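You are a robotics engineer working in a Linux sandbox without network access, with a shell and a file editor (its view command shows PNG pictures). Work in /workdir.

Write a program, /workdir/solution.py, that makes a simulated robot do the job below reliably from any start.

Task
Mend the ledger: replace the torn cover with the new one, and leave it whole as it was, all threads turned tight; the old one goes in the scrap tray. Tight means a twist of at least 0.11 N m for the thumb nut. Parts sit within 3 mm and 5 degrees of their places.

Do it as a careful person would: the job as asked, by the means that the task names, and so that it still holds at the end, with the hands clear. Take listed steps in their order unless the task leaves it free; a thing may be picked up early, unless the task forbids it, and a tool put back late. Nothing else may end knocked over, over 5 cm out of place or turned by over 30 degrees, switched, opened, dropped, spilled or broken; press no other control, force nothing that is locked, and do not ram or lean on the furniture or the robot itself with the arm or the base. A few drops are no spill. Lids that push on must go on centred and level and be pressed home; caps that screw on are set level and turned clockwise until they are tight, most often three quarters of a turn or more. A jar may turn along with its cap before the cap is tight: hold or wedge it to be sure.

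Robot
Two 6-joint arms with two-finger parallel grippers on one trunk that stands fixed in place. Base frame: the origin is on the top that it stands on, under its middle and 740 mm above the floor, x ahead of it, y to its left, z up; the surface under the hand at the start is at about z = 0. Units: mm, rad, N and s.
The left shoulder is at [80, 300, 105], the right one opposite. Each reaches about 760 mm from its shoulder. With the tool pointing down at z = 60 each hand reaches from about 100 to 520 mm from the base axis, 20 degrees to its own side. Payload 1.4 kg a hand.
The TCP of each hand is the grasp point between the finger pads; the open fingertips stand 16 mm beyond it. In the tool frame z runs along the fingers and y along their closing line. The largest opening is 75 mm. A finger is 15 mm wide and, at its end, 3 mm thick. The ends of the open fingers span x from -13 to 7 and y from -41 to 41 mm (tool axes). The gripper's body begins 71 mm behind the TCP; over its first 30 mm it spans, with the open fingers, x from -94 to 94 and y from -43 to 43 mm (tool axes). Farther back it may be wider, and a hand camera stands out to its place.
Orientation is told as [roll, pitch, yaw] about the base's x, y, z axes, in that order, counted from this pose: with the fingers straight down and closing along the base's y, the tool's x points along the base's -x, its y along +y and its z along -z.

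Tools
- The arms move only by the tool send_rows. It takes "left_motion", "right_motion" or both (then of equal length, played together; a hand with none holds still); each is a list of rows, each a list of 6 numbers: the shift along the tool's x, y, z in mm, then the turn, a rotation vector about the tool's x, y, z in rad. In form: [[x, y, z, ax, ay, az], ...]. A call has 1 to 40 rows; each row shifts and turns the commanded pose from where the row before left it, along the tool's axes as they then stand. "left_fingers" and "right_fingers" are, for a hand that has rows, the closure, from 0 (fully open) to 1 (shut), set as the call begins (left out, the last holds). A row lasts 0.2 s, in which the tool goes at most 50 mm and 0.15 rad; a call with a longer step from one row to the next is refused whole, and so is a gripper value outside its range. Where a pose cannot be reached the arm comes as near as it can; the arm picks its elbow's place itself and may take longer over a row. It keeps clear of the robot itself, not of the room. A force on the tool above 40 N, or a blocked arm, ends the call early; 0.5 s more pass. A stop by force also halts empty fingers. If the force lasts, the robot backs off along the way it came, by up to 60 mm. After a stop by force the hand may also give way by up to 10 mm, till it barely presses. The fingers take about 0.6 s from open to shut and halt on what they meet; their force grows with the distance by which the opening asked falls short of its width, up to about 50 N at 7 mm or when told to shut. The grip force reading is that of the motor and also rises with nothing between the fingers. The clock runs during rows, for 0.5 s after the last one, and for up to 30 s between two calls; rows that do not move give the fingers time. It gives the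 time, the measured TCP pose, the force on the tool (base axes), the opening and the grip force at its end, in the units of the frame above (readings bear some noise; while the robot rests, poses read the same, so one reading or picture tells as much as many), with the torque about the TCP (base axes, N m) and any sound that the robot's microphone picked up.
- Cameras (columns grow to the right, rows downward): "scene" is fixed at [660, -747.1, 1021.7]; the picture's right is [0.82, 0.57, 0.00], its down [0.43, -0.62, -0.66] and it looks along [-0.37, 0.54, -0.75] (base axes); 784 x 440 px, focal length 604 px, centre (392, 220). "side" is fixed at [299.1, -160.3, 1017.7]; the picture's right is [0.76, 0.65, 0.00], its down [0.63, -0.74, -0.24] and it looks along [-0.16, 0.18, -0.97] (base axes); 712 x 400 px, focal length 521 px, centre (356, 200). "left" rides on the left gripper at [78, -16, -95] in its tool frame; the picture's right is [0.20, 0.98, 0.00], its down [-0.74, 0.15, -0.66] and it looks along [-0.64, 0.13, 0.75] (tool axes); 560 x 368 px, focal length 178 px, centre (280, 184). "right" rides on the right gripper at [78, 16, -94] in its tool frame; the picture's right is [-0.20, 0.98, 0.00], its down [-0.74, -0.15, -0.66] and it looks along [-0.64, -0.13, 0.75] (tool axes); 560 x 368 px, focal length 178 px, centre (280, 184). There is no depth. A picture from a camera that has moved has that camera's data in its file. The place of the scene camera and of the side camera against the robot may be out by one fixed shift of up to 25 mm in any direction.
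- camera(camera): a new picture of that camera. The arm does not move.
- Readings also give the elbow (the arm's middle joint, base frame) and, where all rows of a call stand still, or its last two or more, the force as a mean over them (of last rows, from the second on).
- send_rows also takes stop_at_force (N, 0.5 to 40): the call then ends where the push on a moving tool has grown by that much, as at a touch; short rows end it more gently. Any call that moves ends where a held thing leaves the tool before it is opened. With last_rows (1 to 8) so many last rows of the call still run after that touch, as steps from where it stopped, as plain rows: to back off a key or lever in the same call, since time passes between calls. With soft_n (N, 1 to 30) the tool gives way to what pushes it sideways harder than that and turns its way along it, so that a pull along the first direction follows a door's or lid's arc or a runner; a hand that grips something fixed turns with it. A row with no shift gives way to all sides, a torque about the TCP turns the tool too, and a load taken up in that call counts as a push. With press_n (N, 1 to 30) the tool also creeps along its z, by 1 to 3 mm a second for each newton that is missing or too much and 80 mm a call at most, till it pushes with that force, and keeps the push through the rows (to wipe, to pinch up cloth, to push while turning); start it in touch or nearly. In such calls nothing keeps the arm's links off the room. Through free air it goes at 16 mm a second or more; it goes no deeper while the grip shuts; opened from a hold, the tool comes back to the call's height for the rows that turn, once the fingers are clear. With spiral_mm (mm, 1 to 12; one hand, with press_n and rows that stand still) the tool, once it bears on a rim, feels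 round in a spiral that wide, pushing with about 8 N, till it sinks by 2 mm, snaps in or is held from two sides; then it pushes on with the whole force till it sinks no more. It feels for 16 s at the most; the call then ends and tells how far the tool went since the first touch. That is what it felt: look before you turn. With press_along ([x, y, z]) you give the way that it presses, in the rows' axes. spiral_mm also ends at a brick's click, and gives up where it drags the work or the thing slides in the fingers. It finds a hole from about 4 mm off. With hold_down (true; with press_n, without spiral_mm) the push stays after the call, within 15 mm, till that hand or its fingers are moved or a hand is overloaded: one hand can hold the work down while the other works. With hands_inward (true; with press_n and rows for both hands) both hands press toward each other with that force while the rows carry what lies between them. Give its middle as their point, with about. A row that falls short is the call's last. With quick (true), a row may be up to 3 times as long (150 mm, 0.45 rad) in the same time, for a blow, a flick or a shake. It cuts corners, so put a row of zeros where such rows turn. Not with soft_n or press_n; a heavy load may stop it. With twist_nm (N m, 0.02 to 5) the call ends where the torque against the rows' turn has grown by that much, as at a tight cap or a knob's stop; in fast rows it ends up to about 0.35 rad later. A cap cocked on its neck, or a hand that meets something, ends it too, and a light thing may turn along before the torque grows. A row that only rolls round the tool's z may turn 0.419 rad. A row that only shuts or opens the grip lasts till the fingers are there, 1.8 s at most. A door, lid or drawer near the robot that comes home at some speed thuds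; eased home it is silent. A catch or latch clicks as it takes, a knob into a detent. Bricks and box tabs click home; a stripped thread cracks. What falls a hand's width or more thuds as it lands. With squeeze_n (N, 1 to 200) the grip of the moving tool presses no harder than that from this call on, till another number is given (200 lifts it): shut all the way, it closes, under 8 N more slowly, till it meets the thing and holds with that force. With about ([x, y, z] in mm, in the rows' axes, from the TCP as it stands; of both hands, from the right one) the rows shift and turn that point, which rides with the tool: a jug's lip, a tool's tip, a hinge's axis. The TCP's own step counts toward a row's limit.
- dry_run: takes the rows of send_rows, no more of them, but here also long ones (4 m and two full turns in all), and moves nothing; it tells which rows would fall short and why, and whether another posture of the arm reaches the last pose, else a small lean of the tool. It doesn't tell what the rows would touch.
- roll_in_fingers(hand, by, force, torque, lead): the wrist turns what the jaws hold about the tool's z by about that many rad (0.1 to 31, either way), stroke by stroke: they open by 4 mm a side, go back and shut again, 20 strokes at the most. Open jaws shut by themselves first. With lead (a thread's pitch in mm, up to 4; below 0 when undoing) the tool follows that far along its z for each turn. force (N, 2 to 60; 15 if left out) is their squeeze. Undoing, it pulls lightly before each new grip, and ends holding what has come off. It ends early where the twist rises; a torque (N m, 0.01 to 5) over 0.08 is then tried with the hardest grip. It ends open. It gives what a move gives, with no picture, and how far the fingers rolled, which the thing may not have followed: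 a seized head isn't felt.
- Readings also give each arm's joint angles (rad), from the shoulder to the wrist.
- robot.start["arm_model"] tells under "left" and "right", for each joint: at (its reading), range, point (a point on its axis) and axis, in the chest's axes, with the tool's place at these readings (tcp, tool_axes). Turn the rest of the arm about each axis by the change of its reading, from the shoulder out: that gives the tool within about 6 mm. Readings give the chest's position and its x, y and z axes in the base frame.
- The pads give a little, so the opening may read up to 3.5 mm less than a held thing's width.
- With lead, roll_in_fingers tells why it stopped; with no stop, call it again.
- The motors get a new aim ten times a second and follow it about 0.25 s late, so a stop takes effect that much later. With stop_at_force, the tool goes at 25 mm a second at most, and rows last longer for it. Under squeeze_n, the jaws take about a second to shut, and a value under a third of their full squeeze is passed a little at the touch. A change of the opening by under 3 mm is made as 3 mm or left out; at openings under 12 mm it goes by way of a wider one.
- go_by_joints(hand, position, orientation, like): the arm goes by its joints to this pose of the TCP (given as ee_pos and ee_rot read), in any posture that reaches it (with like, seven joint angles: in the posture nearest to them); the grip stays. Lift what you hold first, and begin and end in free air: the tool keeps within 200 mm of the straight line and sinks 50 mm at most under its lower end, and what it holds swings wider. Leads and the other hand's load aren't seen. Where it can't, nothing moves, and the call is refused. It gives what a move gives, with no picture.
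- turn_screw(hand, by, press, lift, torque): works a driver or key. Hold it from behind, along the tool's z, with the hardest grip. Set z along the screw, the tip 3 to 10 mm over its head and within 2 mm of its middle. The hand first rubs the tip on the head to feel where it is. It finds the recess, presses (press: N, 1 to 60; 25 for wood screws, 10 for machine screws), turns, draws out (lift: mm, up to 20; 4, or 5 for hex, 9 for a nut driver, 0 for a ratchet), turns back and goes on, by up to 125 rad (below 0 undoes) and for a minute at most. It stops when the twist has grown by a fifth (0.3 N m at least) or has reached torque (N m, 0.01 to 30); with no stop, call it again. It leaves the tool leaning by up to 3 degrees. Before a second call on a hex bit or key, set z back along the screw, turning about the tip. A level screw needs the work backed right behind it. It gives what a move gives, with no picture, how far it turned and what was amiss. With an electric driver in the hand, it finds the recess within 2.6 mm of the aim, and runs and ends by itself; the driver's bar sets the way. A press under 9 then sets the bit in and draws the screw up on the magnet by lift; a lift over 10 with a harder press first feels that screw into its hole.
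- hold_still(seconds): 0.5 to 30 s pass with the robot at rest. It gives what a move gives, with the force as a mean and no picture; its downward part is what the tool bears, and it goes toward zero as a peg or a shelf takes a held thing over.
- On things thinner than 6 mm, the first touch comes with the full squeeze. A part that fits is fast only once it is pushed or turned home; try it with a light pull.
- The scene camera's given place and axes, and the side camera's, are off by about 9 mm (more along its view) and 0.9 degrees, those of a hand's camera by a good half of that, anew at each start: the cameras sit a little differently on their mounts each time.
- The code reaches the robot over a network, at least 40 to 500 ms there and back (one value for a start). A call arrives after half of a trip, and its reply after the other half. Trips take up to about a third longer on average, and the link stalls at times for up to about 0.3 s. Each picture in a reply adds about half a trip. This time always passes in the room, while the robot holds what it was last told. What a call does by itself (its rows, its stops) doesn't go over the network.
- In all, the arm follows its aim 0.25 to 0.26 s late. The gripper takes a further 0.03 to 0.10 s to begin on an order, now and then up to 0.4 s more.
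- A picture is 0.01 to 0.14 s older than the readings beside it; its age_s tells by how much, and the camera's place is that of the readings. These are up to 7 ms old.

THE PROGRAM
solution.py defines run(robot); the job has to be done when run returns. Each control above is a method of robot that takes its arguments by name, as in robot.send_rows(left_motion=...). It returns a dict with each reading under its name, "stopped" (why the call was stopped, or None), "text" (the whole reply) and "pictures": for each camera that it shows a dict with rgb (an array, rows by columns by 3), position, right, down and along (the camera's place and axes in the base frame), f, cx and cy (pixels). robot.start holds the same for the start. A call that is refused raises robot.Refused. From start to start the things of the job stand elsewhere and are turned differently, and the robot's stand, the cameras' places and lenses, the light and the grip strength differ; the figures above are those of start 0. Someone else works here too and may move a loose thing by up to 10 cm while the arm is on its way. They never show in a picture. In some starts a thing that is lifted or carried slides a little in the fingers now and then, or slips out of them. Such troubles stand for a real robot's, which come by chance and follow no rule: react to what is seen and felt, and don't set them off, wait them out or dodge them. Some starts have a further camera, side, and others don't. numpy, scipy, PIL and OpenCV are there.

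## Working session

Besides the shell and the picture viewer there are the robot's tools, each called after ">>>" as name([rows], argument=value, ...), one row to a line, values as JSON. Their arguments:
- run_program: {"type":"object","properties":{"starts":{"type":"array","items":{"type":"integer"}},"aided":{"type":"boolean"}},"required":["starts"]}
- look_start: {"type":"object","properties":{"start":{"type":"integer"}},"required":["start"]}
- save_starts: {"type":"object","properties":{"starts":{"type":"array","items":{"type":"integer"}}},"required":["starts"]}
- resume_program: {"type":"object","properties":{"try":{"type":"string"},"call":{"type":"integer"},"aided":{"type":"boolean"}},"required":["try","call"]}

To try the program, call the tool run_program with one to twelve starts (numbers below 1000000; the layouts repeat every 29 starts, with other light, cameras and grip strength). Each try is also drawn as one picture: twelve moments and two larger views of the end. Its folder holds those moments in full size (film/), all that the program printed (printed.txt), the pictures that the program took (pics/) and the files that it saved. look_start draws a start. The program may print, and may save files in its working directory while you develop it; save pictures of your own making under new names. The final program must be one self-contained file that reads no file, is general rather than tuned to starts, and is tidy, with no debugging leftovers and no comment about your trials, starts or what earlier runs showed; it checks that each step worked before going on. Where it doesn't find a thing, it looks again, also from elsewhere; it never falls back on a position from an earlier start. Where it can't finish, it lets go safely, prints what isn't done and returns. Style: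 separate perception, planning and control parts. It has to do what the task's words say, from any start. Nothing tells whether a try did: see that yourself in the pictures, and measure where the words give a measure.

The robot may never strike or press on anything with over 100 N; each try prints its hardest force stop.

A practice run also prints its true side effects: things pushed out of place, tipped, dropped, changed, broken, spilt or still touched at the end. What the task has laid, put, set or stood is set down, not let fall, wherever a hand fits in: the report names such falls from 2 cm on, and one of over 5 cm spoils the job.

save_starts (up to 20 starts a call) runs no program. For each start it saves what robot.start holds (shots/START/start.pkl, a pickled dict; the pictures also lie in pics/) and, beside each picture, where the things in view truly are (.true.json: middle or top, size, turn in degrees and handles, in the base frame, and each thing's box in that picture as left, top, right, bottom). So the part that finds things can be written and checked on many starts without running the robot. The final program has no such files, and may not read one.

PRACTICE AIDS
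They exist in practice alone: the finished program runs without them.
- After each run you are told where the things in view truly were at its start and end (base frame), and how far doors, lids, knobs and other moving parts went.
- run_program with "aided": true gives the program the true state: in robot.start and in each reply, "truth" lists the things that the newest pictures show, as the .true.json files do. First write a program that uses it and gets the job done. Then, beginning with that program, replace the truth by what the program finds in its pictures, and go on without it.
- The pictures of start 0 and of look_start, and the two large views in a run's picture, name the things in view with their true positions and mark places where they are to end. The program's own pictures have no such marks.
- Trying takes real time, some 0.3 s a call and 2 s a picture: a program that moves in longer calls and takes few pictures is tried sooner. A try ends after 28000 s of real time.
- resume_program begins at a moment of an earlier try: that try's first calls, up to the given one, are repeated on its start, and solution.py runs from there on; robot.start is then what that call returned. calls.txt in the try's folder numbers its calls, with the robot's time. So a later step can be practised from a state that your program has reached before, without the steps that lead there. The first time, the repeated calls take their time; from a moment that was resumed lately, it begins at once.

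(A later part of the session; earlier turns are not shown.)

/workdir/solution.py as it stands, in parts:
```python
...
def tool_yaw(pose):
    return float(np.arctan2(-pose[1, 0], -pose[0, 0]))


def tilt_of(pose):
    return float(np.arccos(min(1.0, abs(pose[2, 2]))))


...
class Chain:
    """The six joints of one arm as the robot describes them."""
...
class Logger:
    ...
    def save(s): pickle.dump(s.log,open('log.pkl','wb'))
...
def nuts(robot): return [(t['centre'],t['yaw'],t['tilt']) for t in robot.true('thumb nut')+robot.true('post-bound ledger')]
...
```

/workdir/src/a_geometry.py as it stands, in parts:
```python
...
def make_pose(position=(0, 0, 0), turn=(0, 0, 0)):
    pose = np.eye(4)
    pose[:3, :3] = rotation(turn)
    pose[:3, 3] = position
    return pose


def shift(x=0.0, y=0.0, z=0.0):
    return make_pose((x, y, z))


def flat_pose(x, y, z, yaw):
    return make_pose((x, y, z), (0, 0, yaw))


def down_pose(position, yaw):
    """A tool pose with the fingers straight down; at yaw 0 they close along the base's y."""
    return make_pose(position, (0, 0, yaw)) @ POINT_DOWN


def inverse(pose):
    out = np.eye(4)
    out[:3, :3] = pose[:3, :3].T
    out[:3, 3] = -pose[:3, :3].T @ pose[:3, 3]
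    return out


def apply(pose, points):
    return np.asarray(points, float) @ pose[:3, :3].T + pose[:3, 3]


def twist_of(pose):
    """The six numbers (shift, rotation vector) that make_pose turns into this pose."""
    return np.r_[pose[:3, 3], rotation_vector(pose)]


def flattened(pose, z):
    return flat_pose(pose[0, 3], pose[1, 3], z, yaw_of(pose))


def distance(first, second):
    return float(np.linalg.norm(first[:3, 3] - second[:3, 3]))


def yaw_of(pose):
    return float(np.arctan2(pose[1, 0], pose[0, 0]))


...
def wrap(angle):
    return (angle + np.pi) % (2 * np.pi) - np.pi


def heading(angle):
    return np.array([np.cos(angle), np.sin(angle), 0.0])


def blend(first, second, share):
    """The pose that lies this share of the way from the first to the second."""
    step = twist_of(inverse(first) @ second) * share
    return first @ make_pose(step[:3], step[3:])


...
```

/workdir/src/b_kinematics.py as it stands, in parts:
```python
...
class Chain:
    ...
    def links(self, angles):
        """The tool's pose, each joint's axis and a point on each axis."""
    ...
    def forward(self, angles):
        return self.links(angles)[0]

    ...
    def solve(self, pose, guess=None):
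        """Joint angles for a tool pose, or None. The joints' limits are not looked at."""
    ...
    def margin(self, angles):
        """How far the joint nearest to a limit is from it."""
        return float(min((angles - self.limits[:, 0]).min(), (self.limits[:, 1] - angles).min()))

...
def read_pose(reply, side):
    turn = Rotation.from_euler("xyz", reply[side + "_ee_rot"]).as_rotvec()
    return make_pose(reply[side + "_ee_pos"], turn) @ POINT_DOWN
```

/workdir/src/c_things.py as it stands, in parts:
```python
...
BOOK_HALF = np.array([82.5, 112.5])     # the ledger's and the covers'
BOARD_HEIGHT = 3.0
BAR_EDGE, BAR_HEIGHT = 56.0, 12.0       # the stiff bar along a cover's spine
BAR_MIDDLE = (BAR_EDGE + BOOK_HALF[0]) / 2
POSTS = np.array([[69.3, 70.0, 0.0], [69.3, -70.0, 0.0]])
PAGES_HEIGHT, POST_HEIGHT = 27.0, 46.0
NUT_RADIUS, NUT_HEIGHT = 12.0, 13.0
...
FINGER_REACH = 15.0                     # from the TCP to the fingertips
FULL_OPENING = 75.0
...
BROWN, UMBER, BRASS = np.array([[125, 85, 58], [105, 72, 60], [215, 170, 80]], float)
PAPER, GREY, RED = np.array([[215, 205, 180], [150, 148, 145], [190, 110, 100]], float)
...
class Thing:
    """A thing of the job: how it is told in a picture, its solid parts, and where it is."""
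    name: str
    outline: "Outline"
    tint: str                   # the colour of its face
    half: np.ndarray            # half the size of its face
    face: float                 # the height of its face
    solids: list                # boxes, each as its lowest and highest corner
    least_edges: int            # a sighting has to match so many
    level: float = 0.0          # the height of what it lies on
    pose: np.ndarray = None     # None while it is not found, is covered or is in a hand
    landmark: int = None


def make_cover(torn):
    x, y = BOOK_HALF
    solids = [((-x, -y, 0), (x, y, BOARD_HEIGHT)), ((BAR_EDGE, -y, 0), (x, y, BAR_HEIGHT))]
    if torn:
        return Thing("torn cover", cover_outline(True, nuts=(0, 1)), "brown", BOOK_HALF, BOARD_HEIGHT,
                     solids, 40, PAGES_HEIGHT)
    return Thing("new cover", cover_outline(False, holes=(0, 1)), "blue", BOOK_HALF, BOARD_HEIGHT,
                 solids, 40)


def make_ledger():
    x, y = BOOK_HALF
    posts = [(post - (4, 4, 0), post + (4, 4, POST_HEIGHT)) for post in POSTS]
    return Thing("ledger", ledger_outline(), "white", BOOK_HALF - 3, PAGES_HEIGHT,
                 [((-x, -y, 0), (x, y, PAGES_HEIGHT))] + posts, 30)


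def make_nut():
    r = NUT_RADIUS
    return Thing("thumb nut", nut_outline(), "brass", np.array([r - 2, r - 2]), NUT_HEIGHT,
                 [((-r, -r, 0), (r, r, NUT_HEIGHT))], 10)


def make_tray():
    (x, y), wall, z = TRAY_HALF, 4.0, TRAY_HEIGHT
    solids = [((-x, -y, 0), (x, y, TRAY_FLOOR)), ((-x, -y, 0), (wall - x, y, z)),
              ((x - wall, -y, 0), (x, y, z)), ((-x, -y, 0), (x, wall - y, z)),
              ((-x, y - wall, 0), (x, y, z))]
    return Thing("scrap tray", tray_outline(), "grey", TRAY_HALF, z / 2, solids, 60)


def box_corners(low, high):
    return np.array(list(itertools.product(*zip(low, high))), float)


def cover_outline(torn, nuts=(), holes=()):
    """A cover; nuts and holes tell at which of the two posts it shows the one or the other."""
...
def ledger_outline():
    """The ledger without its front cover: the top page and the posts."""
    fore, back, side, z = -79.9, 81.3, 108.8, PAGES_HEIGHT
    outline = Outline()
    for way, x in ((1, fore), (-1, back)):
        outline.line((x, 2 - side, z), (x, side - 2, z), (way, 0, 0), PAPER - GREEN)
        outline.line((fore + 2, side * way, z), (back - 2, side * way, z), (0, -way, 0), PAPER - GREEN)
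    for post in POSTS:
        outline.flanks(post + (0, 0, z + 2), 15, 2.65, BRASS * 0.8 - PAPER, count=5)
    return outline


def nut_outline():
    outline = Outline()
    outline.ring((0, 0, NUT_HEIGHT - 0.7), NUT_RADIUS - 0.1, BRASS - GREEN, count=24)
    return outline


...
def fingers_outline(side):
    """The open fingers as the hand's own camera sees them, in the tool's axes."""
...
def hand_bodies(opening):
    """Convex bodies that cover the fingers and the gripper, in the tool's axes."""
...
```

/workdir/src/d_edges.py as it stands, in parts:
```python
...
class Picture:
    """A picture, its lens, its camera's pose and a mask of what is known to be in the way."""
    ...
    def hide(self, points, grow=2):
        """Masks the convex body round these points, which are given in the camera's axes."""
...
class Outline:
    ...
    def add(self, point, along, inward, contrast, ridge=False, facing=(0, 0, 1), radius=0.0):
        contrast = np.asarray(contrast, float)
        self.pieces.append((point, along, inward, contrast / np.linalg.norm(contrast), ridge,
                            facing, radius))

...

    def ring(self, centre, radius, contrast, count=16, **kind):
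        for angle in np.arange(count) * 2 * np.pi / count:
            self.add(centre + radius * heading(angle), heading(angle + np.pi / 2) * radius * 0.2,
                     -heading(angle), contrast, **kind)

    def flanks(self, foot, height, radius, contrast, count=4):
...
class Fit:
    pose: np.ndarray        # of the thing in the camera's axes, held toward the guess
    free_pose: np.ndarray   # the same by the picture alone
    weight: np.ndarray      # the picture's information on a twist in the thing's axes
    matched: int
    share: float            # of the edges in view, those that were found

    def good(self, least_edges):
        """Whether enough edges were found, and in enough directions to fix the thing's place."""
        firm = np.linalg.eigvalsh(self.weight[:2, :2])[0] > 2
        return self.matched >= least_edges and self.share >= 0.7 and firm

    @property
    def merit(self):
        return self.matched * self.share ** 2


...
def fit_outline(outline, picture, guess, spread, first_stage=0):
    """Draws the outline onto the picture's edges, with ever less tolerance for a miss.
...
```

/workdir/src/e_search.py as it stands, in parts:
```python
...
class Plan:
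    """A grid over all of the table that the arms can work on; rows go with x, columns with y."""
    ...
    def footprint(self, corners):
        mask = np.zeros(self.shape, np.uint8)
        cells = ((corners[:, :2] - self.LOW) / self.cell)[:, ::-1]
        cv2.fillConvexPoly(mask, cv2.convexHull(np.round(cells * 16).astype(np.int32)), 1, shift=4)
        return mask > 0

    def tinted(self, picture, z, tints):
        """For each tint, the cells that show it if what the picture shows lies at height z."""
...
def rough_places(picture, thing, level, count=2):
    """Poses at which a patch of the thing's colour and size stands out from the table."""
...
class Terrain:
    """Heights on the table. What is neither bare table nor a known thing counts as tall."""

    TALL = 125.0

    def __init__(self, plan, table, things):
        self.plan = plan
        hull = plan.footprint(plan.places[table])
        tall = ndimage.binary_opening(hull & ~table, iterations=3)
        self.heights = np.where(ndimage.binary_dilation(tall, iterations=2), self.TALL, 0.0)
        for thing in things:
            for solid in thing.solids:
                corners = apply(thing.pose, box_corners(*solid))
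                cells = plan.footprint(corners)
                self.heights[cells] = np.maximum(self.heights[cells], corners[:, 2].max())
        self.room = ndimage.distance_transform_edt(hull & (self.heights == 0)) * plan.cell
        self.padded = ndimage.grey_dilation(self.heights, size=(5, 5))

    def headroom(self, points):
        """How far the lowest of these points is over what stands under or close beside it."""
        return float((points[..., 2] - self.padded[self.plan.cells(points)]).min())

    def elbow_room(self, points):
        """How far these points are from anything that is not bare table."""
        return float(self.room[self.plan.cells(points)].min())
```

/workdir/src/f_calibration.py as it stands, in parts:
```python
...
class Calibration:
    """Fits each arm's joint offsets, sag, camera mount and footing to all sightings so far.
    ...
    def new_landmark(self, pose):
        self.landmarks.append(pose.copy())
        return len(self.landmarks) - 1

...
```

```bash
cd /workdir; python3 - <<'EOF'
s=open('src/d_edges.py').read()
a=s.index('    def good(self');b=s.index('    @property\n    def merit')
s=s[:a]+'''    def good(self, least_edges):
        """Whether enough edges were found, and in enough directions to fix the thing's place."""
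        if self.matched < least_edges or self.share < 0.7:
            return False
        firmness = np.linalg.eigvalsh(self.weight[:2, :2])
        return self.matched * firmness[0] / firmness.sum() > 2

'''+s[b:]
s=s.replace('''    def ring(self, centre, radius, contrast, count=16, **kind):
        for angle in np.arange(count) * 2 * np.pi / count:
            self.add(centre + radius * heading(angle), heading(angle + np.pi / 2) * radius * 0.2,
                     -heading(angle), contrast, **kind)
''','''    def ring(self, centre, radius, contrast, count=16, far_half=False):
        for angle in np.arange(count) * 2 * np.pi / count:
            self.add(centre + radius * heading(angle), heading(angle + np.pi / 2) * radius * 0.2,
                     -heading(angle), contrast, facing=-heading(angle) if far_half else (0, 0, 1))
''')
open('src/d_edges.py','w').write(s)
s=open('src/c_things.py').read()
s=s.replace('''BRASS * 0.8 - PAPER, count=5)
''','''BRASS * 0.8 - PAPER, count=5)
        outline.ring(post + (0, 0, POST_HEIGHT - 1), 2.65, BRASS * 0.8 - PAPER, far_half=True)
''')
a=s.index('    level: float');b=s.index('def make_ledger')
s=s[:a]+'''    level: float = 0.0          # the height of what it lies on
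    pose: np.ndarray = None     # None while it is not found, is covered or is in a hand
    landmark: int = None
    astray: bool = False        # it has fallen, and may lie at any height and slant

    def corners(self):
        return np.vstack([box_corners(*solid) for solid in self.solids])

    def underside(self):
        counts = np.ceil(self.half / 8).astype(int) + 1
        return np.array([(x, y, 0) for x in np.linspace(-1, 1, counts[0]) * self.half[0]
                         for y in np.linspace(-1, 1, counts[1]) * self.half[1]])


def make_cover(torn):
    name, tint = ("torn cover", "brown") if torn else ("new cover", "blue")
    cover = Thing(name, None, tint, BOOK_HALF, BOARD_HEIGHT, [], 40)
    dress_cover(cover, on_ledger=torn, nuts=(0, 1) if torn else ())
    return cover


def dress_cover(cover, on_ledger, nuts=()):
    """Gives the cover the looks that it has by itself, or on the ledger with these nuts on."""
    x, y = BOOK_HALF
    cover.outline = cover_outline(cover.tint == "brown", nuts, () if on_ledger else (0, 1))
    cover.solids = [((-x, -y, 0), (x, y, BOARD_HEIGHT)), ((BAR_EDGE, -y, 0), (x, y, BAR_HEIGHT))]
    if on_ledger:
        cover.level = PAGES_HEIGHT
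        for index, post in enumerate(POSTS):
            r, top = (NUT_RADIUS, BAR_HEIGHT + NUT_HEIGHT) if index in nuts else (4, POST_HEIGHT - PAGES_HEIGHT)
            cover.solids.append((post - (r, r, 0), post + (r, r, top)))


'''+s[b:]
s=s.replace("[((-x, -y, 0), (x, y, PAGES_HEIGHT))] + posts, 30)","[((-x, -y, 0), (x, y, PAGES_HEIGHT))] + posts, 20)")
s=s.replace("z / 2, solids, 60)","z / 2, solids, 30)")
s+='''

def hand_points(opening):
    """The points of the fingers and of the gripper's body that may meet something below."""
    body = list(itertools.product(np.linspace(-94, 94, 9), (-43, 0, 43), [-68]))
    return np.vstack(hand_bodies(opening)[1:] + [body])
'''
open('src/c_things.py','w').write(s)
s=open('src/e_search.py').read()
s=s.replace("TALL = 125.0","TALL = 118.0")
s=s.replace('''        hull = plan.footprint(plan.places[table])
''','''        patches, _ = ndimage.label(table)
        hull = plan.footprint(plan.places[patches == np.bincount(patches[table]).argmax()])
''')
open('src/e_search.py','w').write(s)
EOF
cat > src/g_world.py <<'EOF'


# =====================================================================================
# Perception, fourth part: keeping track of the things
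# =====================================================================================

class View(Picture):
    """A hand camera's picture, placed by the joint angles at which it was taken."""

    def __init__(self, data, side, angles, opening, calibration):
        super().__init__(data)
        self.side, self.angles, self.calibration = side, angles, calibration
        self.place()
        for body in hand_bodies(opening):
            self.hide(apply(inverse(calibration.mount(side)), body))

    def place(self):
        self.pose = self.calibration.tool(self.side, self.angles) @ self.calibration.mount(self.side)


class World:
    """What is known of the table and of the things on it."""

    def __init__(self, calibration):
        self.calibration = calibration
        self.torn, self.new = make_cover(torn=True), make_cover(torn=False)
        self.ledger, self.tray = make_ledger(), make_tray()
        self.nuts = [make_nut() for _ in POSTS]
        self.plan = Plan(5.0)
        self.table = np.zeros(self.plan.shape, bool)

    def placed(self):
        things = [self.torn, self.new, self.ledger, self.tray] + self.nuts
        return [thing for thing in things if thing.pose is not None]

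    def note_table(self, view):
        view.place()
        self.table |= self.plan.tinted(view, 0.0, ["green"])[0] > 0

    def terrain(self, *without):
        for thing in self.placed():
            under = self.plan.footprint(apply(thing.pose, thing.corners()))
            self.table |= ndimage.binary_dilation(under, iterations=2)
        return Terrain(self.plan, self.table, [t for t in self.placed() if t not in without])

    def sight(self, view, thing, loaded=False):
        """Finds the thing in the view, where it was or wherever its colour shows, and notes its pose.

        A loaded arm sags more than the calibration knows, so nothing is learnt from its views.
        """
        view.place()
        fits = [] if thing.pose is None else [self.fit(view, thing, thing.pose, 3, loaded)]
        if not (fits and fits[0].good(thing.least_edges) and fits[0].share > 0.85):
            turns = [0] if thing in self.nuts else [0, np.pi]
            fits += [self.fit(view, thing, place @ flat_pose(0, 0, 0, turn), 15, loaded)
                     for place in rough_places(view, thing, thing.level) for turn in turns]
        fits = [fit for fit in fits
                if fit.good(thing.least_edges) and self.is_possible(thing, view.pose @ fit.pose)]
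        if not fits:
            return False

        def merit(fit):
            is_turned = thing.pose is not None and (view.pose @ fit.pose)[:3, 0] @ thing.pose[:3, 0] < 0
            return fit.merit * (0.85 if is_turned else 1.0)

        best = max(fits, key=merit)
        if thing.tint in ("brown", "blue") and not (loaded or thing.astray) and best.matched > 60:
            self.learn(view, thing, best)
        pose = view.pose @ best.pose
        thing.pose = pose if thing.astray else flattened(pose, thing.level)
        return True

    def fit(self, view, thing, guess, leeway, loaded):
        doubt = self.calibration.doubt(view.side, view.angles, guess)
        spread = 1.5 * doubt + (leeway, leeway, 0, 0, 0, leeway / 100)
        if loaded:
            spread += (0, 0, 1.0, 0.003, 0.003, 0)
        if thing.astray:
            slant = 0 if thing in self.nuts else 0.15
            spread += (leeway, leeway, 20, slant, slant, 0)
        stage = 0 if spread[:3].max() > 7 else 1
        return fit_outline(thing.outline, view, inverse(view.pose) @ guess, spread, stage)

    def is_possible(self, thing, pose):
        """A nut is not where the other one is, and nothing lies under the table or in the air."""
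        taken = [nut.pose for nut in self.nuts if nut is not thing and nut.pose is not None]
        if thing in self.nuts and any(distance(pose, other) < 18 for other in taken):
            return False
        return not thing.astray or -8 < pose[2, 3] < POST_HEIGHT + 8

    def learn(self, view, cover, fit):
        """Hands a sighting to the calibration; a cover that has moved becomes a new landmark."""
        seen = view.pose @ fit.pose
        if cover.landmark is not None:
            miss = twist_of(inverse(self.calibration.landmarks[cover.landmark]) @ seen)
            limit = 4 * self.calibration.doubt(view.side, view.angles, seen) + 2
            if (np.abs(miss[:2]) > limit[:2]).any() or abs(miss[5]) > 0.15:
                cover.landmark = None
        if cover.landmark is None:
            cover.landmark = self.calibration.new_landmark(flattened(seen, cover.level))
        self.calibration.add(view.side, view.angles, fit, cover.landmark)
        view.place()

    def sight_held(self, view, thing, hold):
        """The pose in the tool's axes of a thing that is in the hand, or None; it is then masked."""
        mount = self.calibration.mount(view.side)
        if thing in self.nuts:
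            spreads = [(3, 0.5, 1.0, 0.01, 0.01, 1e-3)]
        else:
            spreads = [(2, 4, 3, 0.04, 0.04, 0.01), (6, 12, 20, 0.15, 0.25, 0.02)]
        for stage, spread in zip((1, 0), spreads):
            fit = fit_outline(thing.outline, view, inverse(mount) @ hold, spread, stage)
            if fit.good(thing.least_edges * 0.7):
                for solid in thing.solids:
                    view.hide(apply(fit.pose, box_corners(*solid)), grow=3)
                return mount @ fit.pose
        return None

    def sight_nut_on_post(self, view, cover, post, height):
        """The pose of the nut on this post, whose underside should be at about this height, or None."""
        guess = flattened(cover.pose @ make_pose(POSTS[post]), height)
        fit = fit_outline(nut_outline(), view, inverse(view.pose) @ guess,
                          (0.5, 0.5, 4, 0.004, 0.004, 1e-3), 1)
        return view.pose @ fit.pose if fit.good(9) else None
EOF
cat > src/h_planning.py <<'EOF'


# =====================================================================================
# Planning
# =====================================================================================

HOVER = 82.0                # a TCP height at which the fingers pass over all things of the job
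CLEARANCE = 11.0            # between a carried thing and what is under it
NUT_GRIP = FINGER_REACH + 1.5
BAR_GRIPS = [down_pose((BAR_MIDDLE, 0, BOARD_HEIGHT + FINGER_REACH + 0.5), yaw)
             for yaw in (-np.pi / 2, np.pi / 2)]


class Reach:
    """What one arm can do, by its joints' limits and by what stands behind it."""

    POLE_RADIUS = 22.0
    ELBOW_LIMIT = -20.0

    def __init__(self, side, calibration):
        self.side, self.calibration, self.chain = side, calibration, calibration.chains[side]
        self.outward = 1 if side == "left" else -1

    def angles(self, pose, margin=0.015):
        angles = self.calibration.angles(self.side, pose)
        if angles is None or self.chain.margin(angles) < margin:
            return None
        tool, _, points = self.chain.links(angles)
        pole = inverse(tool)[:2, :2] @ -tool[:2, 3]
        beside = np.linalg.norm(np.maximum(np.abs(pole) - (94, 35), 0))
        return angles if beside > self.POLE_RADIUS and points[2, 0] > self.ELBOW_LIMIT else None

    def ease(self, *poses):
        """The least margin to a joint's limit at these poses; 0 if one is out of reach."""
        margins = []
        for pose in poses:
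            angles = self.angles(pose)
            if angles is None:
                return 0.0
            margins.append(self.chain.margin(angles))
        return min(margins)

    def bearing(self, point):
        return float(np.arctan2(point[1] - self.chain.foot[1], point[0] - self.chain.foot[0]))

    def around(self, swing, radius, z, roll=0.0):
        """A tool pose by the arm's own frame, whatever the calibration: swing counts outward."""
        swing *= self.outward
        pose = down_pose(self.chain.foot + radius * heading(swing) + (0, 0, z), swing + roll)
        return self.calibration.tool(self.side, self.chain.solve(pose))


def survey_poses(reach):
    """High poses from which the hand's camera sees all of this arm's side of the table."""
    stops = ((0.0, 230, 0.0), (0.1, 250, 1.3), (-0.5, 250, 1.2), (-0.9, 200, 0.0), (-0.95, 250, -0.9),
             (-0.4, 260, -1.5), (-0.2, 190, -0.3))
    for swing, radius, roll in stops:
        yield reach.around(swing, radius, 162, roll * reach.outward)


def viewing_poses(reach, point, heights=(135, 105, 150, 95, 125)):
    """Varied poses from which the hand's camera looks down on a point, as near to it as can be."""
    for roll, z in zip((0.0, 1.4, 0.6, -1.4, -0.6), heights):
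        for short in (0, 30, 60, 90, 120, 160):
            bearing = reach.bearing(point)
            place = point * (1, 1, 0) + 30 * heading(bearing + roll) - short * heading(bearing)
            pose = down_pose(place + (0, 0, z), bearing + roll)
            if reach.angles(pose, 0.03) is not None:
                yield pose
                break


def joint_path(reach, first, last):
    """Tool poses along the straight way of the joints, none lower than its lower end."""
    count = int(np.ceil(max(np.abs(last - first).max() / 0.07, 1)))
    poses = [reach.calibration.tool(reach.side, first + (last - first) * k / count)
             for k in range(count + 1)]
    floor = min(poses[0][2, 3], poses[-1][2, 3])
    return [shift(z=max(0, floor - pose[2, 3])) @ pose for pose in poses[1:]]


def route(reach, start_angles, goal, terrain, opening):
    """A way for the empty hand to the goal: straight if that is clear, else over the top; or None."""
    goal_angles = reach.angles(goal)
    if goal_angles is None:
        return None
    ends = [reach.calibration.tool(reach.side, start_angles), goal]
    points = hand_points(opening)
    for z in (None, HOVER + 15, 125, 150):
        stops = [] if z is None else [highest_over(reach, end, z) for end in ends]
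        stops = [start_angles] + [stop for stop in stops if stop is not None] + [goal_angles]
        poses = [pose for pair in zip(stops, stops[1:]) for pose in joint_path(reach, *pair)]
        between = [pose for pose in poses if all(np.hypot(*(pose - end)[:2, 3]) > 12 for end in ends)]
        if terrain is None or all(terrain.headroom(apply(pose, points)) > 4 for pose in between):
            return poses
    return None


def highest_over(reach, pose, z):
    """Joint angles with the tool raised toward this height as far as it goes, or None."""
    for height in np.arange(z, pose[2, 3], -8):
        angles = reach.angles(shift(z=height - pose[2, 3]) @ pose)
        if angles is not None:
            return angles
    return None


def carry_path(reach, thing, hold, start, goal, terrain):
    """Tool poses that take a held thing low over the table from above start to above goal, or None."""
    under, hand, grip = thing.underside(), hand_points(30), inverse(hold)
    shortest = wrap(yaw_of(goal) - yaw_of(start))
    timings = ((0, 1, 0, 1), (0.4, 1, 0, 0.5), (0, 0.6, 0.5, 1))
    for turn, timing in itertools.product((shortest, shortest - np.copysign(2 * np.pi, shortest)), timings):
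        swing = abs(turn) * max(np.linalg.norm(thing.half), 150)
        shares = np.linspace(0, 1, int((distance(start, goal) + swing) / 15) + 3)
        places = start[:3, 3] + np.outer(np.interp(shares, timing[:2], (0, 1)), (goal - start)[:3, 3])
        yaws = yaw_of(start) + turn * np.interp(shares, timing[2:], (0, 1))
        flats = [flat_pose(x, y, 0, yaw) for (x, y, _), yaw in zip(places, yaws)]
        heights = np.array([CLEARANCE - terrain.headroom(apply(flat, under)) for flat in flats])
        if heights.max() > Terrain.TALL:
            continue
        heights[[0, -1]] = np.maximum(heights[[0, -1]], (start[2, 3], goal[2, 3]))
        heights = ndimage.maximum_filter1d(heights, 3)
        poses = [shift(z=z) @ flat @ grip for z, flat in zip(heights, flats)]
        if all(terrain.headroom(apply(pose, hand)) > 0 for pose in poses) and is_smooth(reach, poses):
            return poses
    return None


def is_smooth(reach, poses):
    """Whether the arm can pass through these poses without a joint meeting its limit."""
    last = None
    for pose in poses:
        angles = reach.angles(pose)
        if angles is None or (last is not None and np.abs(angles - last).max() > 1):
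            return False
        last = angles
    return True


def peek_pose(goal, grip):
    """Where a held cover leaves the camera a view of the spine's side of its goal."""
    toward_camera = np.sign(grip[1, 0])
    return goal @ shift(-40, 20 * toward_camera)


@dataclass
class Move:
    side: str
    grip: np.ndarray        # the tool in the cover's axes
    goal: np.ndarray
    is_last: bool


def plan_cover_move(reaches, cover, goals, terrain):
    """A move of the cover to one of the goals, or to a place from which a second move gets it there."""
    def ease_at(reach, grip, pose):
        return min(0.2, reach.ease(pose @ grip, shift(z=30) @ pose @ grip))

    def ease_at_goal(reach, grip, goal):
        lifted = flattened(goal, POST_HEIGHT + CLEARANCE + 3)
        return min(0.2, reach.ease(goal @ grip, lifted @ grip, peek_pose(lifted, grip) @ grip))

    def has_path(reach, grip, start, goal):
        return carry_path(reach, cover, inverse(grip), start, goal, terrain) is not None

    def has_room(grip, pose):
        return terrain.headroom(apply(pose @ grip, hand_points(45))) > -2

    ways = list(itertools.product(reaches, BAR_GRIPS))
    is_low = cover.pose[2, 3] < 2 and not cover.astray
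    firsts = [(ease_at(*way, cover.pose), way) for way in ways if not is_low or has_room(way[1], cover.pose)]
    firsts = [(ease, way) for ease, way in firsts if ease > 0]
    lasts = [(ease_at_goal(*way, goal), way, goal) for way in ways for goal in goals]
    lasts = [last for last in lasts if last[0] > 0.035]

    direct = [(min(first, last) - 0.02 * abs(wrap(yaw_of(goal) - yaw_of(cover.pose))), way, goal)
              for first, way in firsts for last, other, goal in lasts if other is way]
    for _, (reach, grip), goal in sorted(direct, key=lambda option: -option[0]):
        if has_path(reach, grip, cover.pose, peek_pose(goal, grip)):
            return Move(reach.side, grip, goal, True)

    options = []
    for room, spot in free_spots(cover, terrain):
        eases = {id(way): ease_at(*way, spot) if has_room(way[1], spot) else 0
                 for way in {id(option[1]): option[1] for option in firsts + lasts}.values()}
        for (first, way), (last, other, goal) in itertools.product(firsts, lasts):
            ease = min(eases[id(way)], eases[id(other)])
            if ease > 0.05:
                merit = ease + (first + last) / 2 + min(room, 45) / 300 - distance(spot, cover.pose) / 5000
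                options.append((merit, way, spot, other, goal))
    for _, way, spot, other, goal in sorted(options, key=lambda option: -option[0])[:150]:
        if has_path(*way, cover.pose, spot) and has_path(*other, spot, peek_pose(goal, other[1])):
            return Move(way[0].side, way[1], spot, False)
    return None


def free_spots(cover, terrain, count=500):
    """Poses at which the cover lies on bare table, spread evenly, each with the room round it."""
    under, spots = cover.underside(), []
    for x, y in terrain.plan.places[::3, ::3][terrain.room[::3, ::3] > BOOK_HALF[0] + 10]:
        for yaw in np.radians(range(0, 360, 12)):
            spot = flat_pose(x, y, 0, yaw)
            room = terrain.elbow_room(apply(spot, under))
            if room >= 14:
                spots.append((room, spot))
    return [spots[k] for k in np.random.default_rng(0).permutation(len(spots))[:count]]


def stroke_range(reach, centre, terrain):
    """The widest range of yaw, as (low, high), through which the hand can turn a nut on a post."""
    yaws = reach.bearing(centre) + np.linspace(-2.0, 2.0, 41)
    points = hand_points(40)

    def is_free(yaw):
        low, high = (down_pose((*centre[:2], z), yaw) for z in (55, HOVER))
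        body = apply(low, points[points[:, 2] < -50])
        return all(reach.angles(pose, 0.04) is not None for pose in (low, high)) and terrain.headroom(body) > 0

    runs = [list(run) for free, run in itertools.groupby(yaws, is_free) if free]
    widest = max(runs, key=len, default=[0.0])
    return widest[0], widest[-1]


def nut_rest(reach, nut, hold, start, terrain, keep_from):
    """A place on bare table for a nut: near, roomy, easy for the arm, and away from a point."""
    places = terrain.plan.places[::2, ::2].reshape(-1, 2)
    room = terrain.room[::2, ::2].ravel()
    away = np.linalg.norm(places - start[:2, 3], axis=1)
    merit = 4 * np.minimum(room, 60) - away + np.minimum(np.linalg.norm(places - keep_from, axis=1), 380)
    for index in np.argsort(-merit):
        if room[index] >= 35 and away[index] < 400:
            for tool in nut_grips(reach, np.r_[places[index], 0], terrain, 0.1)[:1]:
                goal = flattened(tool @ hold, 0)
                if carry_path(reach, nut, hold, start, goal, terrain) is not None:
                    return goal
    return None


def nut_grips(reach, foot, terrain, margin=0.03):
    """Tool poses at which the hand can take a nut that stands here, the best first."""
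    grips = []
    for roll in (0, 0.5, -0.5, 1.0, -1.0, 1.5, -1.5, 1.85, -1.85):
        grip = down_pose(foot + (0, 0, NUT_GRIP), reach.bearing(foot) + roll)
        if (reach.ease(grip, shift(z=HOVER - NUT_GRIP - foot[2]) @ grip) > margin
                and terrain.headroom(apply(grip, hand_points(42))) > -1):
            grips.append(grip)
    return grips
EOF
cat > src/i_control.py <<'EOF'


# =====================================================================================
# Control
# =====================================================================================

class Trouble(Exception):
    """A step did not work; whoever catches this may look again and try anew."""


class Slipped(Trouble):
    """What the hand held has left it."""


class Arm:
    """Moves one arm by true poses, and keeps what its readings tell."""

    BACKLASH = np.radians([0.12, 0.03, 0.0, 0.0, 0.045, 0.05])

    def __init__(self, robot, side, calibration):
        self.robot, self.side, self.calibration = robot, side, calibration
        self.chain, self.reach = calibration.chains[side], Reach(side, calibration)
        self.command = read_pose(robot.start, side)
        self.stated_mount = inverse(self.command) @ Picture(robot.start["pictures"][side]).pose
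        self.motors = self.chain.solve(self.command, self.chain.zero)
        self.slack, self.trim = np.zeros(6), np.zeros(6)
        self.holds, self.is_parked = False, False
        self.note(robot.start)

    def note_pose(self, read):
        motors = self.chain.solve(read, self.motors)
        if motors is not None:
            self.slack = np.clip(self.slack + motors - self.motors, -self.BACKLASH, self.BACKLASH)
            self.motors = motors
        self.read, self.angles = read, self.motors - self.slack

    def note(self, reply):
        self.motors = self.motors if reply is self.robot.start else self.motors
        self.note_pose(read_pose(reply, self.side))
        self.opening = reply[self.side + "_gripper_width"]
        self.force = np.array(reply.get(self.side + "_mean force", reply[self.side + "_contact_force"]))
        self.moment = np.array(reply[self.side + "_moment"])

    @property
    def pose(self):
        return self.calibration.tool(self.side, self.angles)

    def view(self):
        data = self.robot.camera(camera=self.side)["pictures"][self.side]
        self.note_pose(Picture(data).pose @ inverse(self.stated_mount))
        return View(data, self.side, self.angles, self.opening, self.calibration)

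    def command_for(self, pose):
        angles = self.calibration.angles(self.side, pose)
        if angles is None:
            raise Trouble(f"the {self.side} arm does not reach {pose[:3, 3].round()}")
        return self.chain.forward(np.clip(angles + self.trim, *(self.chain.limits + (0.004, -0.004)).T))

    def send(self, commands, stride=25.0, wait=0, rest=0, opening=None, **options):
        """Plays rows through these commanded poses; tells whether something stopped them."""
        poses = [self.command] * (wait + 1)
        for command in commands:
            first, step = poses[-1], twist_of(inverse(poses[-1]) @ command)
            count = int(max(np.linalg.norm(step[:3]) / stride, np.linalg.norm(step[3:]) / 0.145)) + 1
            poses += [blend(first, command, (k + 1) / count) for k in range(count)]
        poses += [poses[-1]] * rest
        if opening is not None:
            options[self.side + "_fingers"] = float(1 - opening / FULL_OPENING)
        self.is_parked = False
        for first in range(0, len(poses) - 1, 40):
            part = poses[first:first + 41]
            rows = [twist_of(inverse(a) @ b).tolist() for a, b in zip(part, part[1:])]
            self.reply = reply = self.robot.send_rows(**{self.side + "_motion": rows}, **options)
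            self.note(reply)
            self.command = self.where_stopped(part) if reply["stopped"] else part[-1]
            if self.holds and self.opening < 12:
                self.holds = False
                raise Slipped(f"it slipped from the {self.side} hand")
            if reply["stopped"]:
                return True
        return False

    def where_stopped(self, poses):
        """A stop leaves the command on the rows' line, as far along as the tool got."""
        def miss(pose):
            return np.linalg.norm(twist_of(inverse(pose) @ self.read) * (1, 1, 1, 100, 100, 100))

        return min((blend(a, b, share) for a, b in zip(poses, poses[1:])
                    for share in np.linspace(0, 1, 6)), key=miss)

    def follow(self, poses, **options):
        return self.send([self.command_for(pose) for pose in poses], **options)

    def glide(self, poses, **options):
        """Follows poses through free air and comes to rest."""
        if self.follow(poses, rest=2, **options):
            self.recentre()
            raise Trouble(f"the {self.side} arm was stopped on its way")
        miss = twist_of(inverse(self.command) @ self.read)
        if np.linalg.norm(miss[:3]) > 18 or np.linalg.norm(miss[3:]) > 0.08:
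            self.recentre()

    def recentre(self):
        """Takes the read pose for the command, when it is no longer known where that is."""
        self.command, self.trim = self.read.copy(), np.zeros(6)

    def miss(self, pose):
        return twist_of(inverse(pose) @ self.pose)

    def settle(self, pose, tolerance=0.7, tries=5):
        """Trims the command till the tool rests at the pose, for the joints lag behind it."""
        for _ in range(tries):
            miss = self.miss(pose)
            if np.linalg.norm(miss[:3]) < tolerance and np.linalg.norm(miss[3:]) < tolerance / 90:
                break
            wanted = self.calibration.angles(self.side, pose)
            commanded = self.chain.solve(self.command, self.motors)
            self.trim = np.clip(commanded - self.angles, -0.06, 0.06)
            self.follow([pose], stride=3, rest=1)

    def grip(self, squeeze):
        self.send([], rest=6, opening=0, squeeze_n=squeeze)
        self.holds = self.opening > 15
        return self.holds

    def release(self, opening):
        self.holds = False
        self.send([], rest=4, opening=opening)

    def touch_down(self, pose, beyond=4.0, force=4.0):
        """Lowers the tool toward a pose, and a little beyond it, till it meets something."""
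        return self.follow([shift(z=-beyond) @ pose], stride=2, stop_at_force=force)
EOF
python3 - <<'EOF'
s=open('/workdir/src/i_control.py').read()
s=s.replace("        self.motors = self.motors if reply is self.robot.start else self.motors\n","").replace("            wanted = self.calibration.angles(self.side, pose)\n","")
open('/workdir/src/i_control.py','w').write(s)
EOF
```

```text
(no output)
```

```bash
cd /workdir; cat > src/j_task.py <<'EOF'


# =====================================================================================
# The job
# =====================================================================================

class Hands:
    """The two arms with their cameras: going somewhere, finding a thing, carrying it."""

    def __init__(self, robot):
        self.robot = robot
        chains = {side: Chain(robot.start, side) for side in ("left", "right")}
        self.calibration = Calibration(robot.start, chains)
        self.world = World(self.calibration)
        self.arms = {side: Arm(robot, side, self.calibration) for side in chains}
        self.reaches = [arm.reach for arm in self.arms.values()]
        self.is_surveyed = False
        self.practised = set()

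    def survey(self):
        """Maps the table, finds the big things, and learns from them where the hands truly are."""
        world, views = self.world, []
        for side in self.arms:
            fingers = fit_outline(fingers_outline(side), Picture(self.robot.start["pictures"][side]),
                                  inverse(self.calibration.mount(side)), (4.5, 2.7, 4.5) + (0.005,) * 3)
            if fingers.share > 0.6:
                self.calibration.add(side, None, fingers)
        for arm in self.arms.values():
            for pose in survey_poses(arm.reach):
                self.travel(arm, pose)
                views.append(arm.view())
                for cover in (world.torn, world.new):
                    world.sight(views[-1], cover)
            self.park(arm)
        for view in views:
            world.note_table(view)
            if view.side == "left" or world.tray.pose is None:
                world.sight(view, world.tray)
        for thing in (world.torn, world.new, world.tray):
            if thing.pose is None:
                self.find(thing)
        self.is_surveyed = True

    def use(self, side):
        """The arm of this side, once the other one is out of its way."""
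        for arm in self.arms.values():
            if arm.side != side:
                self.park(arm)
        return self.arms[side]

    def park(self, arm):
        if not arm.is_parked:
            self.travel(arm, arm.reach.around(0.25, 230, 162))
            arm.is_parked = True

    def rise(self, arm, z=HOVER):
        angles = highest_over(arm.reach, arm.pose, z) if arm.pose[2, 3] < z - 6 else None
        if angles is not None:
            arm.glide([self.calibration.tool(arm.side, angles)], stride=10)

    def travel(self, arm, goal, opening=None):
        self.rise(arm)
        terrain = self.world.terrain() if self.is_surveyed else None
        poses = route(arm.reach, arm.angles, goal, terrain, max(arm.opening, opening or 0))
        if poses is None:
            raise Trouble(f"the {arm.side} hand has no clear way to {goal[:3, 3].round()}")
        arm.trim = np.zeros(6)
        arm.glide(poses, stride=35, opening=opening)

    def look(self, arm, thing):
        view = arm.view()
        is_seen = self.world.sight(view, thing)
        self.world.note_table(view)
        return is_seen

    def inspect(self, thing, point, sides=None, views=1):
        """Goes to look at a place till the thing has been seen so many times."""
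        seen = 0
        nearest = min(self.reaches, key=lambda reach: np.linalg.norm(reach.chain.foot - point))
        for side in sides or [nearest.side]:
            arm = self.use(side)
            for tries, pose in enumerate(viewing_poses(arm.reach, point)):
                try:
                    self.travel(arm, pose)
                except Trouble:
                    continue
                seen += self.look(arm, thing)
                if seen >= views or tries - seen >= 1:
                    break
        return seen > 0

    def find(self, thing):
        """Looks where the thing was, then where the fixed cameras show its colour, then everywhere."""
        if thing.pose is not None and self.inspect(thing, thing.pose[:3, 3]):
            return
        for arm in self.arms.values():
            self.park(arm)
        for camera in self.robot.start["pictures"].keys() & {"scene", "side"}:
            picture = Picture(self.robot.camera(camera=camera)["pictures"][camera])
            for place in rough_places(picture, thing, thing.level, count=3):
                if self.inspect(thing, place[:3, 3]):
                    return
        for side in self.arms:
            arm = self.use(side)
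            for pose in survey_poses(arm.reach):
                self.travel(arm, pose)
                if self.look(arm, thing):
                    self.inspect(thing, thing.pose[:3, 3])
                    return
        raise Trouble(f"the {thing.name} is nowhere to be seen")

    def practise(self, side, cover):
        """Before an arm first touches anything, it looks at a cover from several sides."""
        if side not in self.practised:
            if not self.inspect(cover, apply(cover.pose, (30, 0, 0)), [side], views=5):
                self.find(cover)
            self.practised.add(side)

    def close_in(self, arm, thing, grip_for, opening):
        """Brings the open fingers round a thing, looking on the way whether it is still there."""
        self.travel(arm, shift(z=max(24, HOVER - grip_for()[2, 3])) @ grip_for(), opening)
        for height in (24, 0):
            if height == 24 and arm.pose[2, 3] > grip_for()[2, 3] + 34:
                arm.glide([shift(z=height) @ grip_for()], stride=10)
            aim = grip_for()
            if not self.look(arm, thing) or distance(aim, grip_for()) > (25 if height else 5):
                raise Trouble(f"the {thing.name} is not where it was")
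            if height:
                if distance(aim, grip_for()) > 3:
                    arm.glide([shift(z=height) @ grip_for()], stride=10)
                arm.glide([shift(z=3) @ grip_for()], stride=6)
                arm.settle(shift(z=1) @ grip_for(), 1.5)
        arm.settle(grip_for(), 1.0)

    def take(self, arm, thing, squeeze):
        """Shuts the fingers on the thing and tells its pose in the tool's axes."""
        if not arm.grip(squeeze) or not 19 < arm.opening < 30:
            raise Trouble(f"the fingers did not close on the {thing.name}")
        return inverse(arm.pose) @ thing.pose

    def check_hold(self, arm, thing, hold):
        """Looks how the thing sits in the hand; tells that, and the view with the thing masked."""
        view = arm.view()
        seen = self.world.sight_held(view, thing, hold)
        return hold if seen is None else seen, view

    def carry(self, arm, thing, hold, start, goal):
        """Lifts a held thing from start and takes it to above goal; tells how it is then held."""
        terrain = self.world.terrain(thing)
        for is_lifted in (False, True):
            poses = carry_path(arm.reach, thing, hold, start, goal, terrain)
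            if poses is None:
                raise Trouble(f"there is no way to carry the {thing.name}")
            if is_lifted:
                arm.glide(poses, stride=20)
            else:
                arm.glide(poses[:1], stride=4)
            hold, view = self.check_hold(arm, thing, hold)
        return hold, view

    def set_down(self, arm, thing, hold, goal, opening):
        tool = goal @ inverse(hold)
        arm.glide([shift(z=6) @ tool], stride=6)
        arm.settle(shift(z=6) @ tool, 2.0)
        arm.touch_down(tool)
        thing.pose, thing.level, thing.landmark = flattened(arm.pose @ hold, goal[2, 3]), goal[2, 3], None
        thing.astray = False
        arm.release(opening)
        self.rise(arm)


class Job(Hands):
    """Mending the ledger, step by step."""

    def post_arm(self, cover, post):
        """The arm with the longest stroke at this post, and that stroke's ends."""
        centre, terrain = apply(cover.pose, POSTS[post]), self.world.terrain()
        strokes = {reach.side: stroke_range(reach, centre, terrain) for reach in self.reaches}
        side = max(strokes, key=lambda side: min(3.0, np.ptp(strokes[side])) + 0.8 * (side in self.practised))
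        if np.ptp(strokes[side]) < 0.4:
            raise Trouble("no hand has room to turn the nut")
        return self.use(side), strokes[side]

    def stroke(self, arm, centre, yaws, heights, **options):
        shares = np.linspace(0, 1, int(abs(yaws[1] - yaws[0]) / options.pop("pace", 0.13)) + 2)[1:]
        return arm.follow([down_pose((*centre[:2], np.interp(share, (0, 1), heights)),
                                     np.interp(share, (0, 1), yaws)) for share in shares], **options)

    def take_nut_off(self, post):
        world, cover, nut = self.world, self.world.torn, self.world.nuts[post]
        arm, (low, high) = self.post_arm(cover, post)
        self.practise(arm.side, cover)
        rise = THREAD_PITCH * (high - low) / (2 * np.pi)
        seat = PAGES_HEIGHT + BAR_HEIGHT
        height = seat

        def grip_for():
            return down_pose((*apply(cover.pose, POSTS[post])[:2], height + NUT_GRIP + 1), low)

        self.close_in(arm, cover, grip_for, 40)
        arm.trim[:] = 0
        for count in range(60):
            centre, z = grip_for()[:3, 3], grip_for()[2, 3]
            self.stroke(arm, centre, (low, high), (z, z + rise), wait=5, opening=0, squeeze_n=30)
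            cover.landmark = None
            height = min(height + rise, POST_HEIGHT - 1)
            if (count + 1) * rise > POST_HEIGHT - seat - 0.5:
                arm.holds = True
                is_fast = arm.follow([shift(z=12) @ down_pose(grip_for()[:3, 3], high)], stride=2, stop_at_force=4.5)
                if not is_fast:
                    break
                arm.holds = False
            self.stroke(arm, centre, (high, low), (z + rise, z + rise), wait=3, opening=40, rest=1)
            if count % 3 == 2:
                view = arm.view()
                world.sight(view, cover)
                world.sight_nut_on_post(view, cover, post, height)
        dress_cover(cover, True, [k for k in (0, 1) if k > post])
        hold = inverse(down_pose((0, 0, NUT_GRIP + 1), 0))
        hold, _ = self.check_hold(arm, nut, hold)
        start = flattened(arm.pose @ hold, POST_HEIGHT)
        goal = nut_rest(arm.reach, nut, hold, start, world.terrain(), world.new.pose[:2, 3])
        hold, _ = self.carry(arm, nut, hold, start, goal)
        self.set_down(arm, nut, hold, goal, 42)
        self.look(arm, nut)

    def move_cover(self, cover, goals_for, finish):
        world = self.world
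        for _ in range(4):
            if cover.pose[2, 3] > 20:
                world.ledger.pose = flattened(cover.pose, 0)
            move = plan_cover_move(self.reaches, cover, goals_for(), world.terrain(cover))
            if move is None:
                raise Trouble(f"no hand can bring the {cover.name} to its place")
            if move.side not in self.practised:
                self.practise(move.side, cover)
                continue
            arm = self.use(move.side)
            self.close_in(arm, cover, lambda: cover.pose @ move.grip, 46)
            hold, start = self.take(arm, cover, 45), cover.pose
            if cover.level == PAGES_HEIGHT:
                world.ledger.pose = flattened(cover.pose, 0)
                dress_cover(cover, False)
            cover.pose = None
            if move.is_last:
                hold, view = self.carry(arm, cover, hold, start, peek_pose(move.goal, move.grip))
                return finish(arm, hold, view, move)
            hold, _ = self.carry(arm, cover, hold, start, move.goal)
            self.set_down(arm, cover, hold, move.goal, 40)
            self.look(arm, cover)

    def scrap_torn_cover(self):
        world = self.world

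        def goals_for():
            return [world.tray.pose @ flat_pose(0, 0, TRAY_FLOOR, turn) @ shift(x=-4) for turn in (0, np.pi)]

        def finish(arm, hold, view, move):
            world.sight(view, world.tray, loaded=True)
            goal = min(goals_for(), key=lambda goal: abs(wrap(yaw_of(goal) - yaw_of(move.goal))))
            arm.glide([flattened(goal, (arm.pose @ hold)[2, 3]) @ inverse(hold)], stride=12)
            self.set_down(arm, world.torn, hold, goal, 36)
            self.look(arm, world.torn)

        self.find(world.tray)
        self.move_cover(world.torn, goals_for, finish)

    def fit_new_cover(self):
        world = self.world

        def goals_for():
            return [flattened(world.ledger.pose, PAGES_HEIGHT)]

        def finish(arm, hold, view, move):
            world.sight(view, world.ledger, loaded=True)
            self.seat_cover(arm, hold)

        self.find(world.ledger)
        self.move_cover(world.new, goals_for, finish)

    def seat_cover(self, arm, hold):
        world = self.world

        def tool_at(z):
            return flattened(world.ledger.pose, z) @ inverse(hold)

        arm.glide([tool_at(POST_HEIGHT + 8), tool_at(POST_HEIGHT + 5)], stride=8)
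        arm.settle(tool_at(POST_HEIGHT + 2.5), 0.5, 8)
        arm.follow([tool_at(POST_HEIGHT - 10)], stride=1.5, stop_at_force=5)
        if (arm.pose @ hold @ shift(BAR_MIDDLE))[2, 3] > POST_HEIGHT - 4:
            arm.send([], rest=3, press_n=8, spiral_mm=4)
            arm.recentre()
        arm.touch_down(tool_at(PAGES_HEIGHT), 5, 6)
        arm.release(40)
        world.new.pose, world.new.landmark = flattened(world.ledger.pose, PAGES_HEIGHT), None
        world.ledger.pose = None
        dress_cover(world.new, True)
        self.rise(arm)
        self.look(arm, world.new)

    def screw_nut_on(self, post):
        world, cover, nut = self.world, self.world.new, self.world.nuts[post]
        arm, (low, high) = self.post_arm(cover, post)
        yaw = tool_yaw(nut_grips(arm.reach, nut.pose[:3, 3], world.terrain(nut))[0])
        self.close_in(arm, nut, lambda: down_pose(nut.pose[:3, 3] + (0, 0, NUT_GRIP), yaw), 42)
        nut.pose = flat_pose(*nut.pose[:3, 3], tool_yaw(arm.pose))
        hold, start = self.take(arm, nut, 30), nut.pose
        hold[1, 3] = 0
        nut.pose = None
        goal = flat_pose(*apply(cover.pose, POSTS[post])[:2], POST_HEIGHT + 16, high)
        hold, view = self.carry(arm, nut, hold, start, goal)
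        world.sight(view, cover)
        centre = apply(cover.pose, POSTS[post])

        def tool_at(z, yaw):
            return down_pose((*centre[:2], z), yaw) @ make_pose(-hold[:3, 3])

        arm.glide([tool_at(POST_HEIGHT + 5, high)], stride=4)
        arm.settle(tool_at(POST_HEIGHT + 2, high), 0.4, 8)
        arm.follow([tool_at(POST_HEIGHT - 6, high)], stride=1, stop_at_force=4)
        arm.holds = False
        z = POST_HEIGHT - 1 + hold[2, 3] - 2.5
        rise = THREAD_PITCH * (high - low) / (2 * np.pi)
        arm.follow([tool_at(POST_HEIGHT - 3.5, yaw) for yaw in np.arange(high, low, -0.1)])
        arm.trim[:] = 0
        height = POST_HEIGHT - 1
        for count in range(16):
            height = max(height - rise, PAGES_HEIGHT + BAR_HEIGHT)
            z = height + NUT_GRIP + 0.5
            self.stroke(arm, centre, (low, high), (z, z), wait=3, opening=40, rest=1)
            if count % 2 == 0:
                view = arm.view()
                cover.landmark = None
                world.sight(view, cover)
                centre = apply(cover.pose, POSTS[post])
                world.sight_nut_on_post(view, cover, post, height)
            if self.stroke(arm, centre, (high, low), (z, z - rise), wait=5, opening=0, squeeze_n=30, twist_nm=0.2):
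                break
        arm.release(40)
        dress_cover(cover, True, [k for k in (0, 1) if k <= post])
        self.rise(arm)
        self.look(arm, cover)

    def mend(self):
        self.survey()
        for post in (0, 1):
            self.take_nut_off(post)
        self.scrap_torn_cover()
        self.fit_new_cover()
        for post in (0, 1):
            self.screw_nut_on(post)
        for arm in self.arms.values():
            self.park(arm)


def run(robot):
    Job(robot).mend()
EOF
cat > dev/debug.py <<'EOF'


# ---- development only ----
import pickle,traceback,sys,time
class Logger:
    def __init__(s,robot): s.r=robot;s.start=robot.start;s.Refused=robot.Refused;s.log=[('start',{},robot.start)];s.truth=robot.start.get('truth');s.t=0
    def __getattr__(s,name):
        def f(**k):
            r=getattr(s.r,name)(**k);s.log.append((name,k,r));s.truth=r.get('truth',s.truth);s.t=r.get('time',s.t);return r
        return f
OUT=[];LOG=[None]
def say(*a): OUT.append(f'{len(LOG[0].log)-1:3d} '+' '.join(str(x) for x in a))
def P(T): return 'None' if T is None else '(%.1f %.1f %.1f y%.1f t%.1f)'%(*T[:3,3],np.degrees(yaw_of(T) if T[2,2]>0 else tool_yaw(T)),np.degrees(tilt_of(T)))
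def TW(e): return '[%.1f %.1f %.1f | %.1f %.1f %.1f]'%(*e[:3],*np.degrees(e[3:]))
def tru(name): return ' '.join('<%g %g %g y%g t%g>'%(*t['centre'][:2],t['foot_top_z'][0],t['yaw'],t['tilt']) for t in (LOG[0].truth or []) if name in t['name'])
def wrapm(cls,name,after,before=None):
    old=getattr(cls,name)
    def new(*a,**k):
        if before: before(*a,**k)
        r=old(*a,**k)
        if after: after(r,*a,**k)
        return r
    setattr(cls,name,new)
FITS=[]
wrapm(World,'fit',lambda r,*a,**k:FITS.append(r))
wrapm(World,'sight',lambda r,w,v,t,loaded=False:say('sight',v.side[0],t.name,r,P(t.pose) if r else '',' '.join('%d/%.2f'%(f.matched,f.share) for f in FITS),tru(t.name) if r else ''),lambda *a,**k:FITS.clear())
wrapm(World,'sight_held',lambda r,w,v,t,h:say('held',t.name,None if r is None else TW(twist_of(inverse(h)@r)),tru(t.name)))
wrapm(World,'sight_nut_on_post',lambda r,w,v,c,p,h:say('nut on post',P(r),'exp %.1f'%h,tru('nut')))
def _send(r,a,c,**k):
    o={x:y for x,y in k.items() if x in('opening','stop_at_force','twist_nm','press_n','spiral_mm') and y is not None}
    e=twist_of(inverse(a.command)@a.read)
    if o or r or VERBOSE: say('  send',a.side[0],o,P(a.pose),'lag',TW(e),'F',a.force,'M',a.moment,'w',a.opening,'STOP '+str(a.reply['stopped'])[:110] if r else '')
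    x=[l for l in a.reply['text'].split('\n') if not l.startswith(('left','right','chest','time','stopped'))]
    if x: say('   text',' / '.join(x)[:300])
VERBOSE=False
wrapm(Arm,'send',_send)
wrapm(Arm,'settle',lambda r,a,p,*x,**k:say('  settled',TW(a.miss(p))))
wrapm(Arm,'recentre',None,lambda a:say('  recentre',TW(twist_of(inverse(a.command)@a.read))))
for n in[n for n in vars(Job) if not n.startswith('_') and n not in('stroke',) and callable(getattr(Job,n))]+['find','close_in','carry','set_down','survey','practise']:
    wrapm(Job if n in vars(Job) else Hands,n,None,lambda s,*a,n=n,**k:say('==',n,'t=%.0f'%LOG[0].t,*[getattr(x,'name',getattr(x,'side',x)) for x in a if isinstance(x,(int,str,Thing,Arm))]))
_pcm=plan_cover_move
def plan_cover_move(*a):
    t=time.time();m=_pcm(*a);say('plan',m and (m.side,'%.0f'%np.degrees(tool_yaw(m.grip)),P(m.goal),m.is_last),'%.1fs'%(time.time()-t));return m
_run=run;_ti=Trouble.__init__
def _tinit(s,*a): _ti(s,*a);say('!! trouble',*a)
Trouble.__init__=_tinit
JOBS=[];wrapm(Hands,'__init__',lambda r,s,*a:JOBS.append(s))
def run(robot):
    np.set_printoptions(suppress=True,precision=2,linewidth=200)
    robot=LOG[0]=Logger(robot);t0=time.time()
    try: _run(robot)
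    except Exception: OUT.append(traceback.format_exc());print(traceback.format_exc()[-600:])
    finally:
        open('trace.txt','w').write('\n'.join(OUT)+'\n')
        for n,k,r in robot.log:
            for p in r.get('pictures',{}).values(): p['rgb']=np.asarray(p['rgb'],np.uint8)
        pickle.dump(robot.log,open('log.pkl','wb'))
        if JOBS:
            w=JOBS[0].world;np.save('table.npy',w.table);print('calls',len(robot.log),'sim %.0f'%robot.t,'real %.0f'%(time.time()-t0),'troubles',sum('!!' in l for l in OUT))
EOF
cat > dev/mk.sh <<'EOF'
#!/bin/bash
cd /workdir; cat src/*.py "$@" > solution.py; python3 -m py_compile solution.py
EOF
dev/mk.sh dev/debug.py; wc -l solution.py
```

```text
1716 solution.py
```

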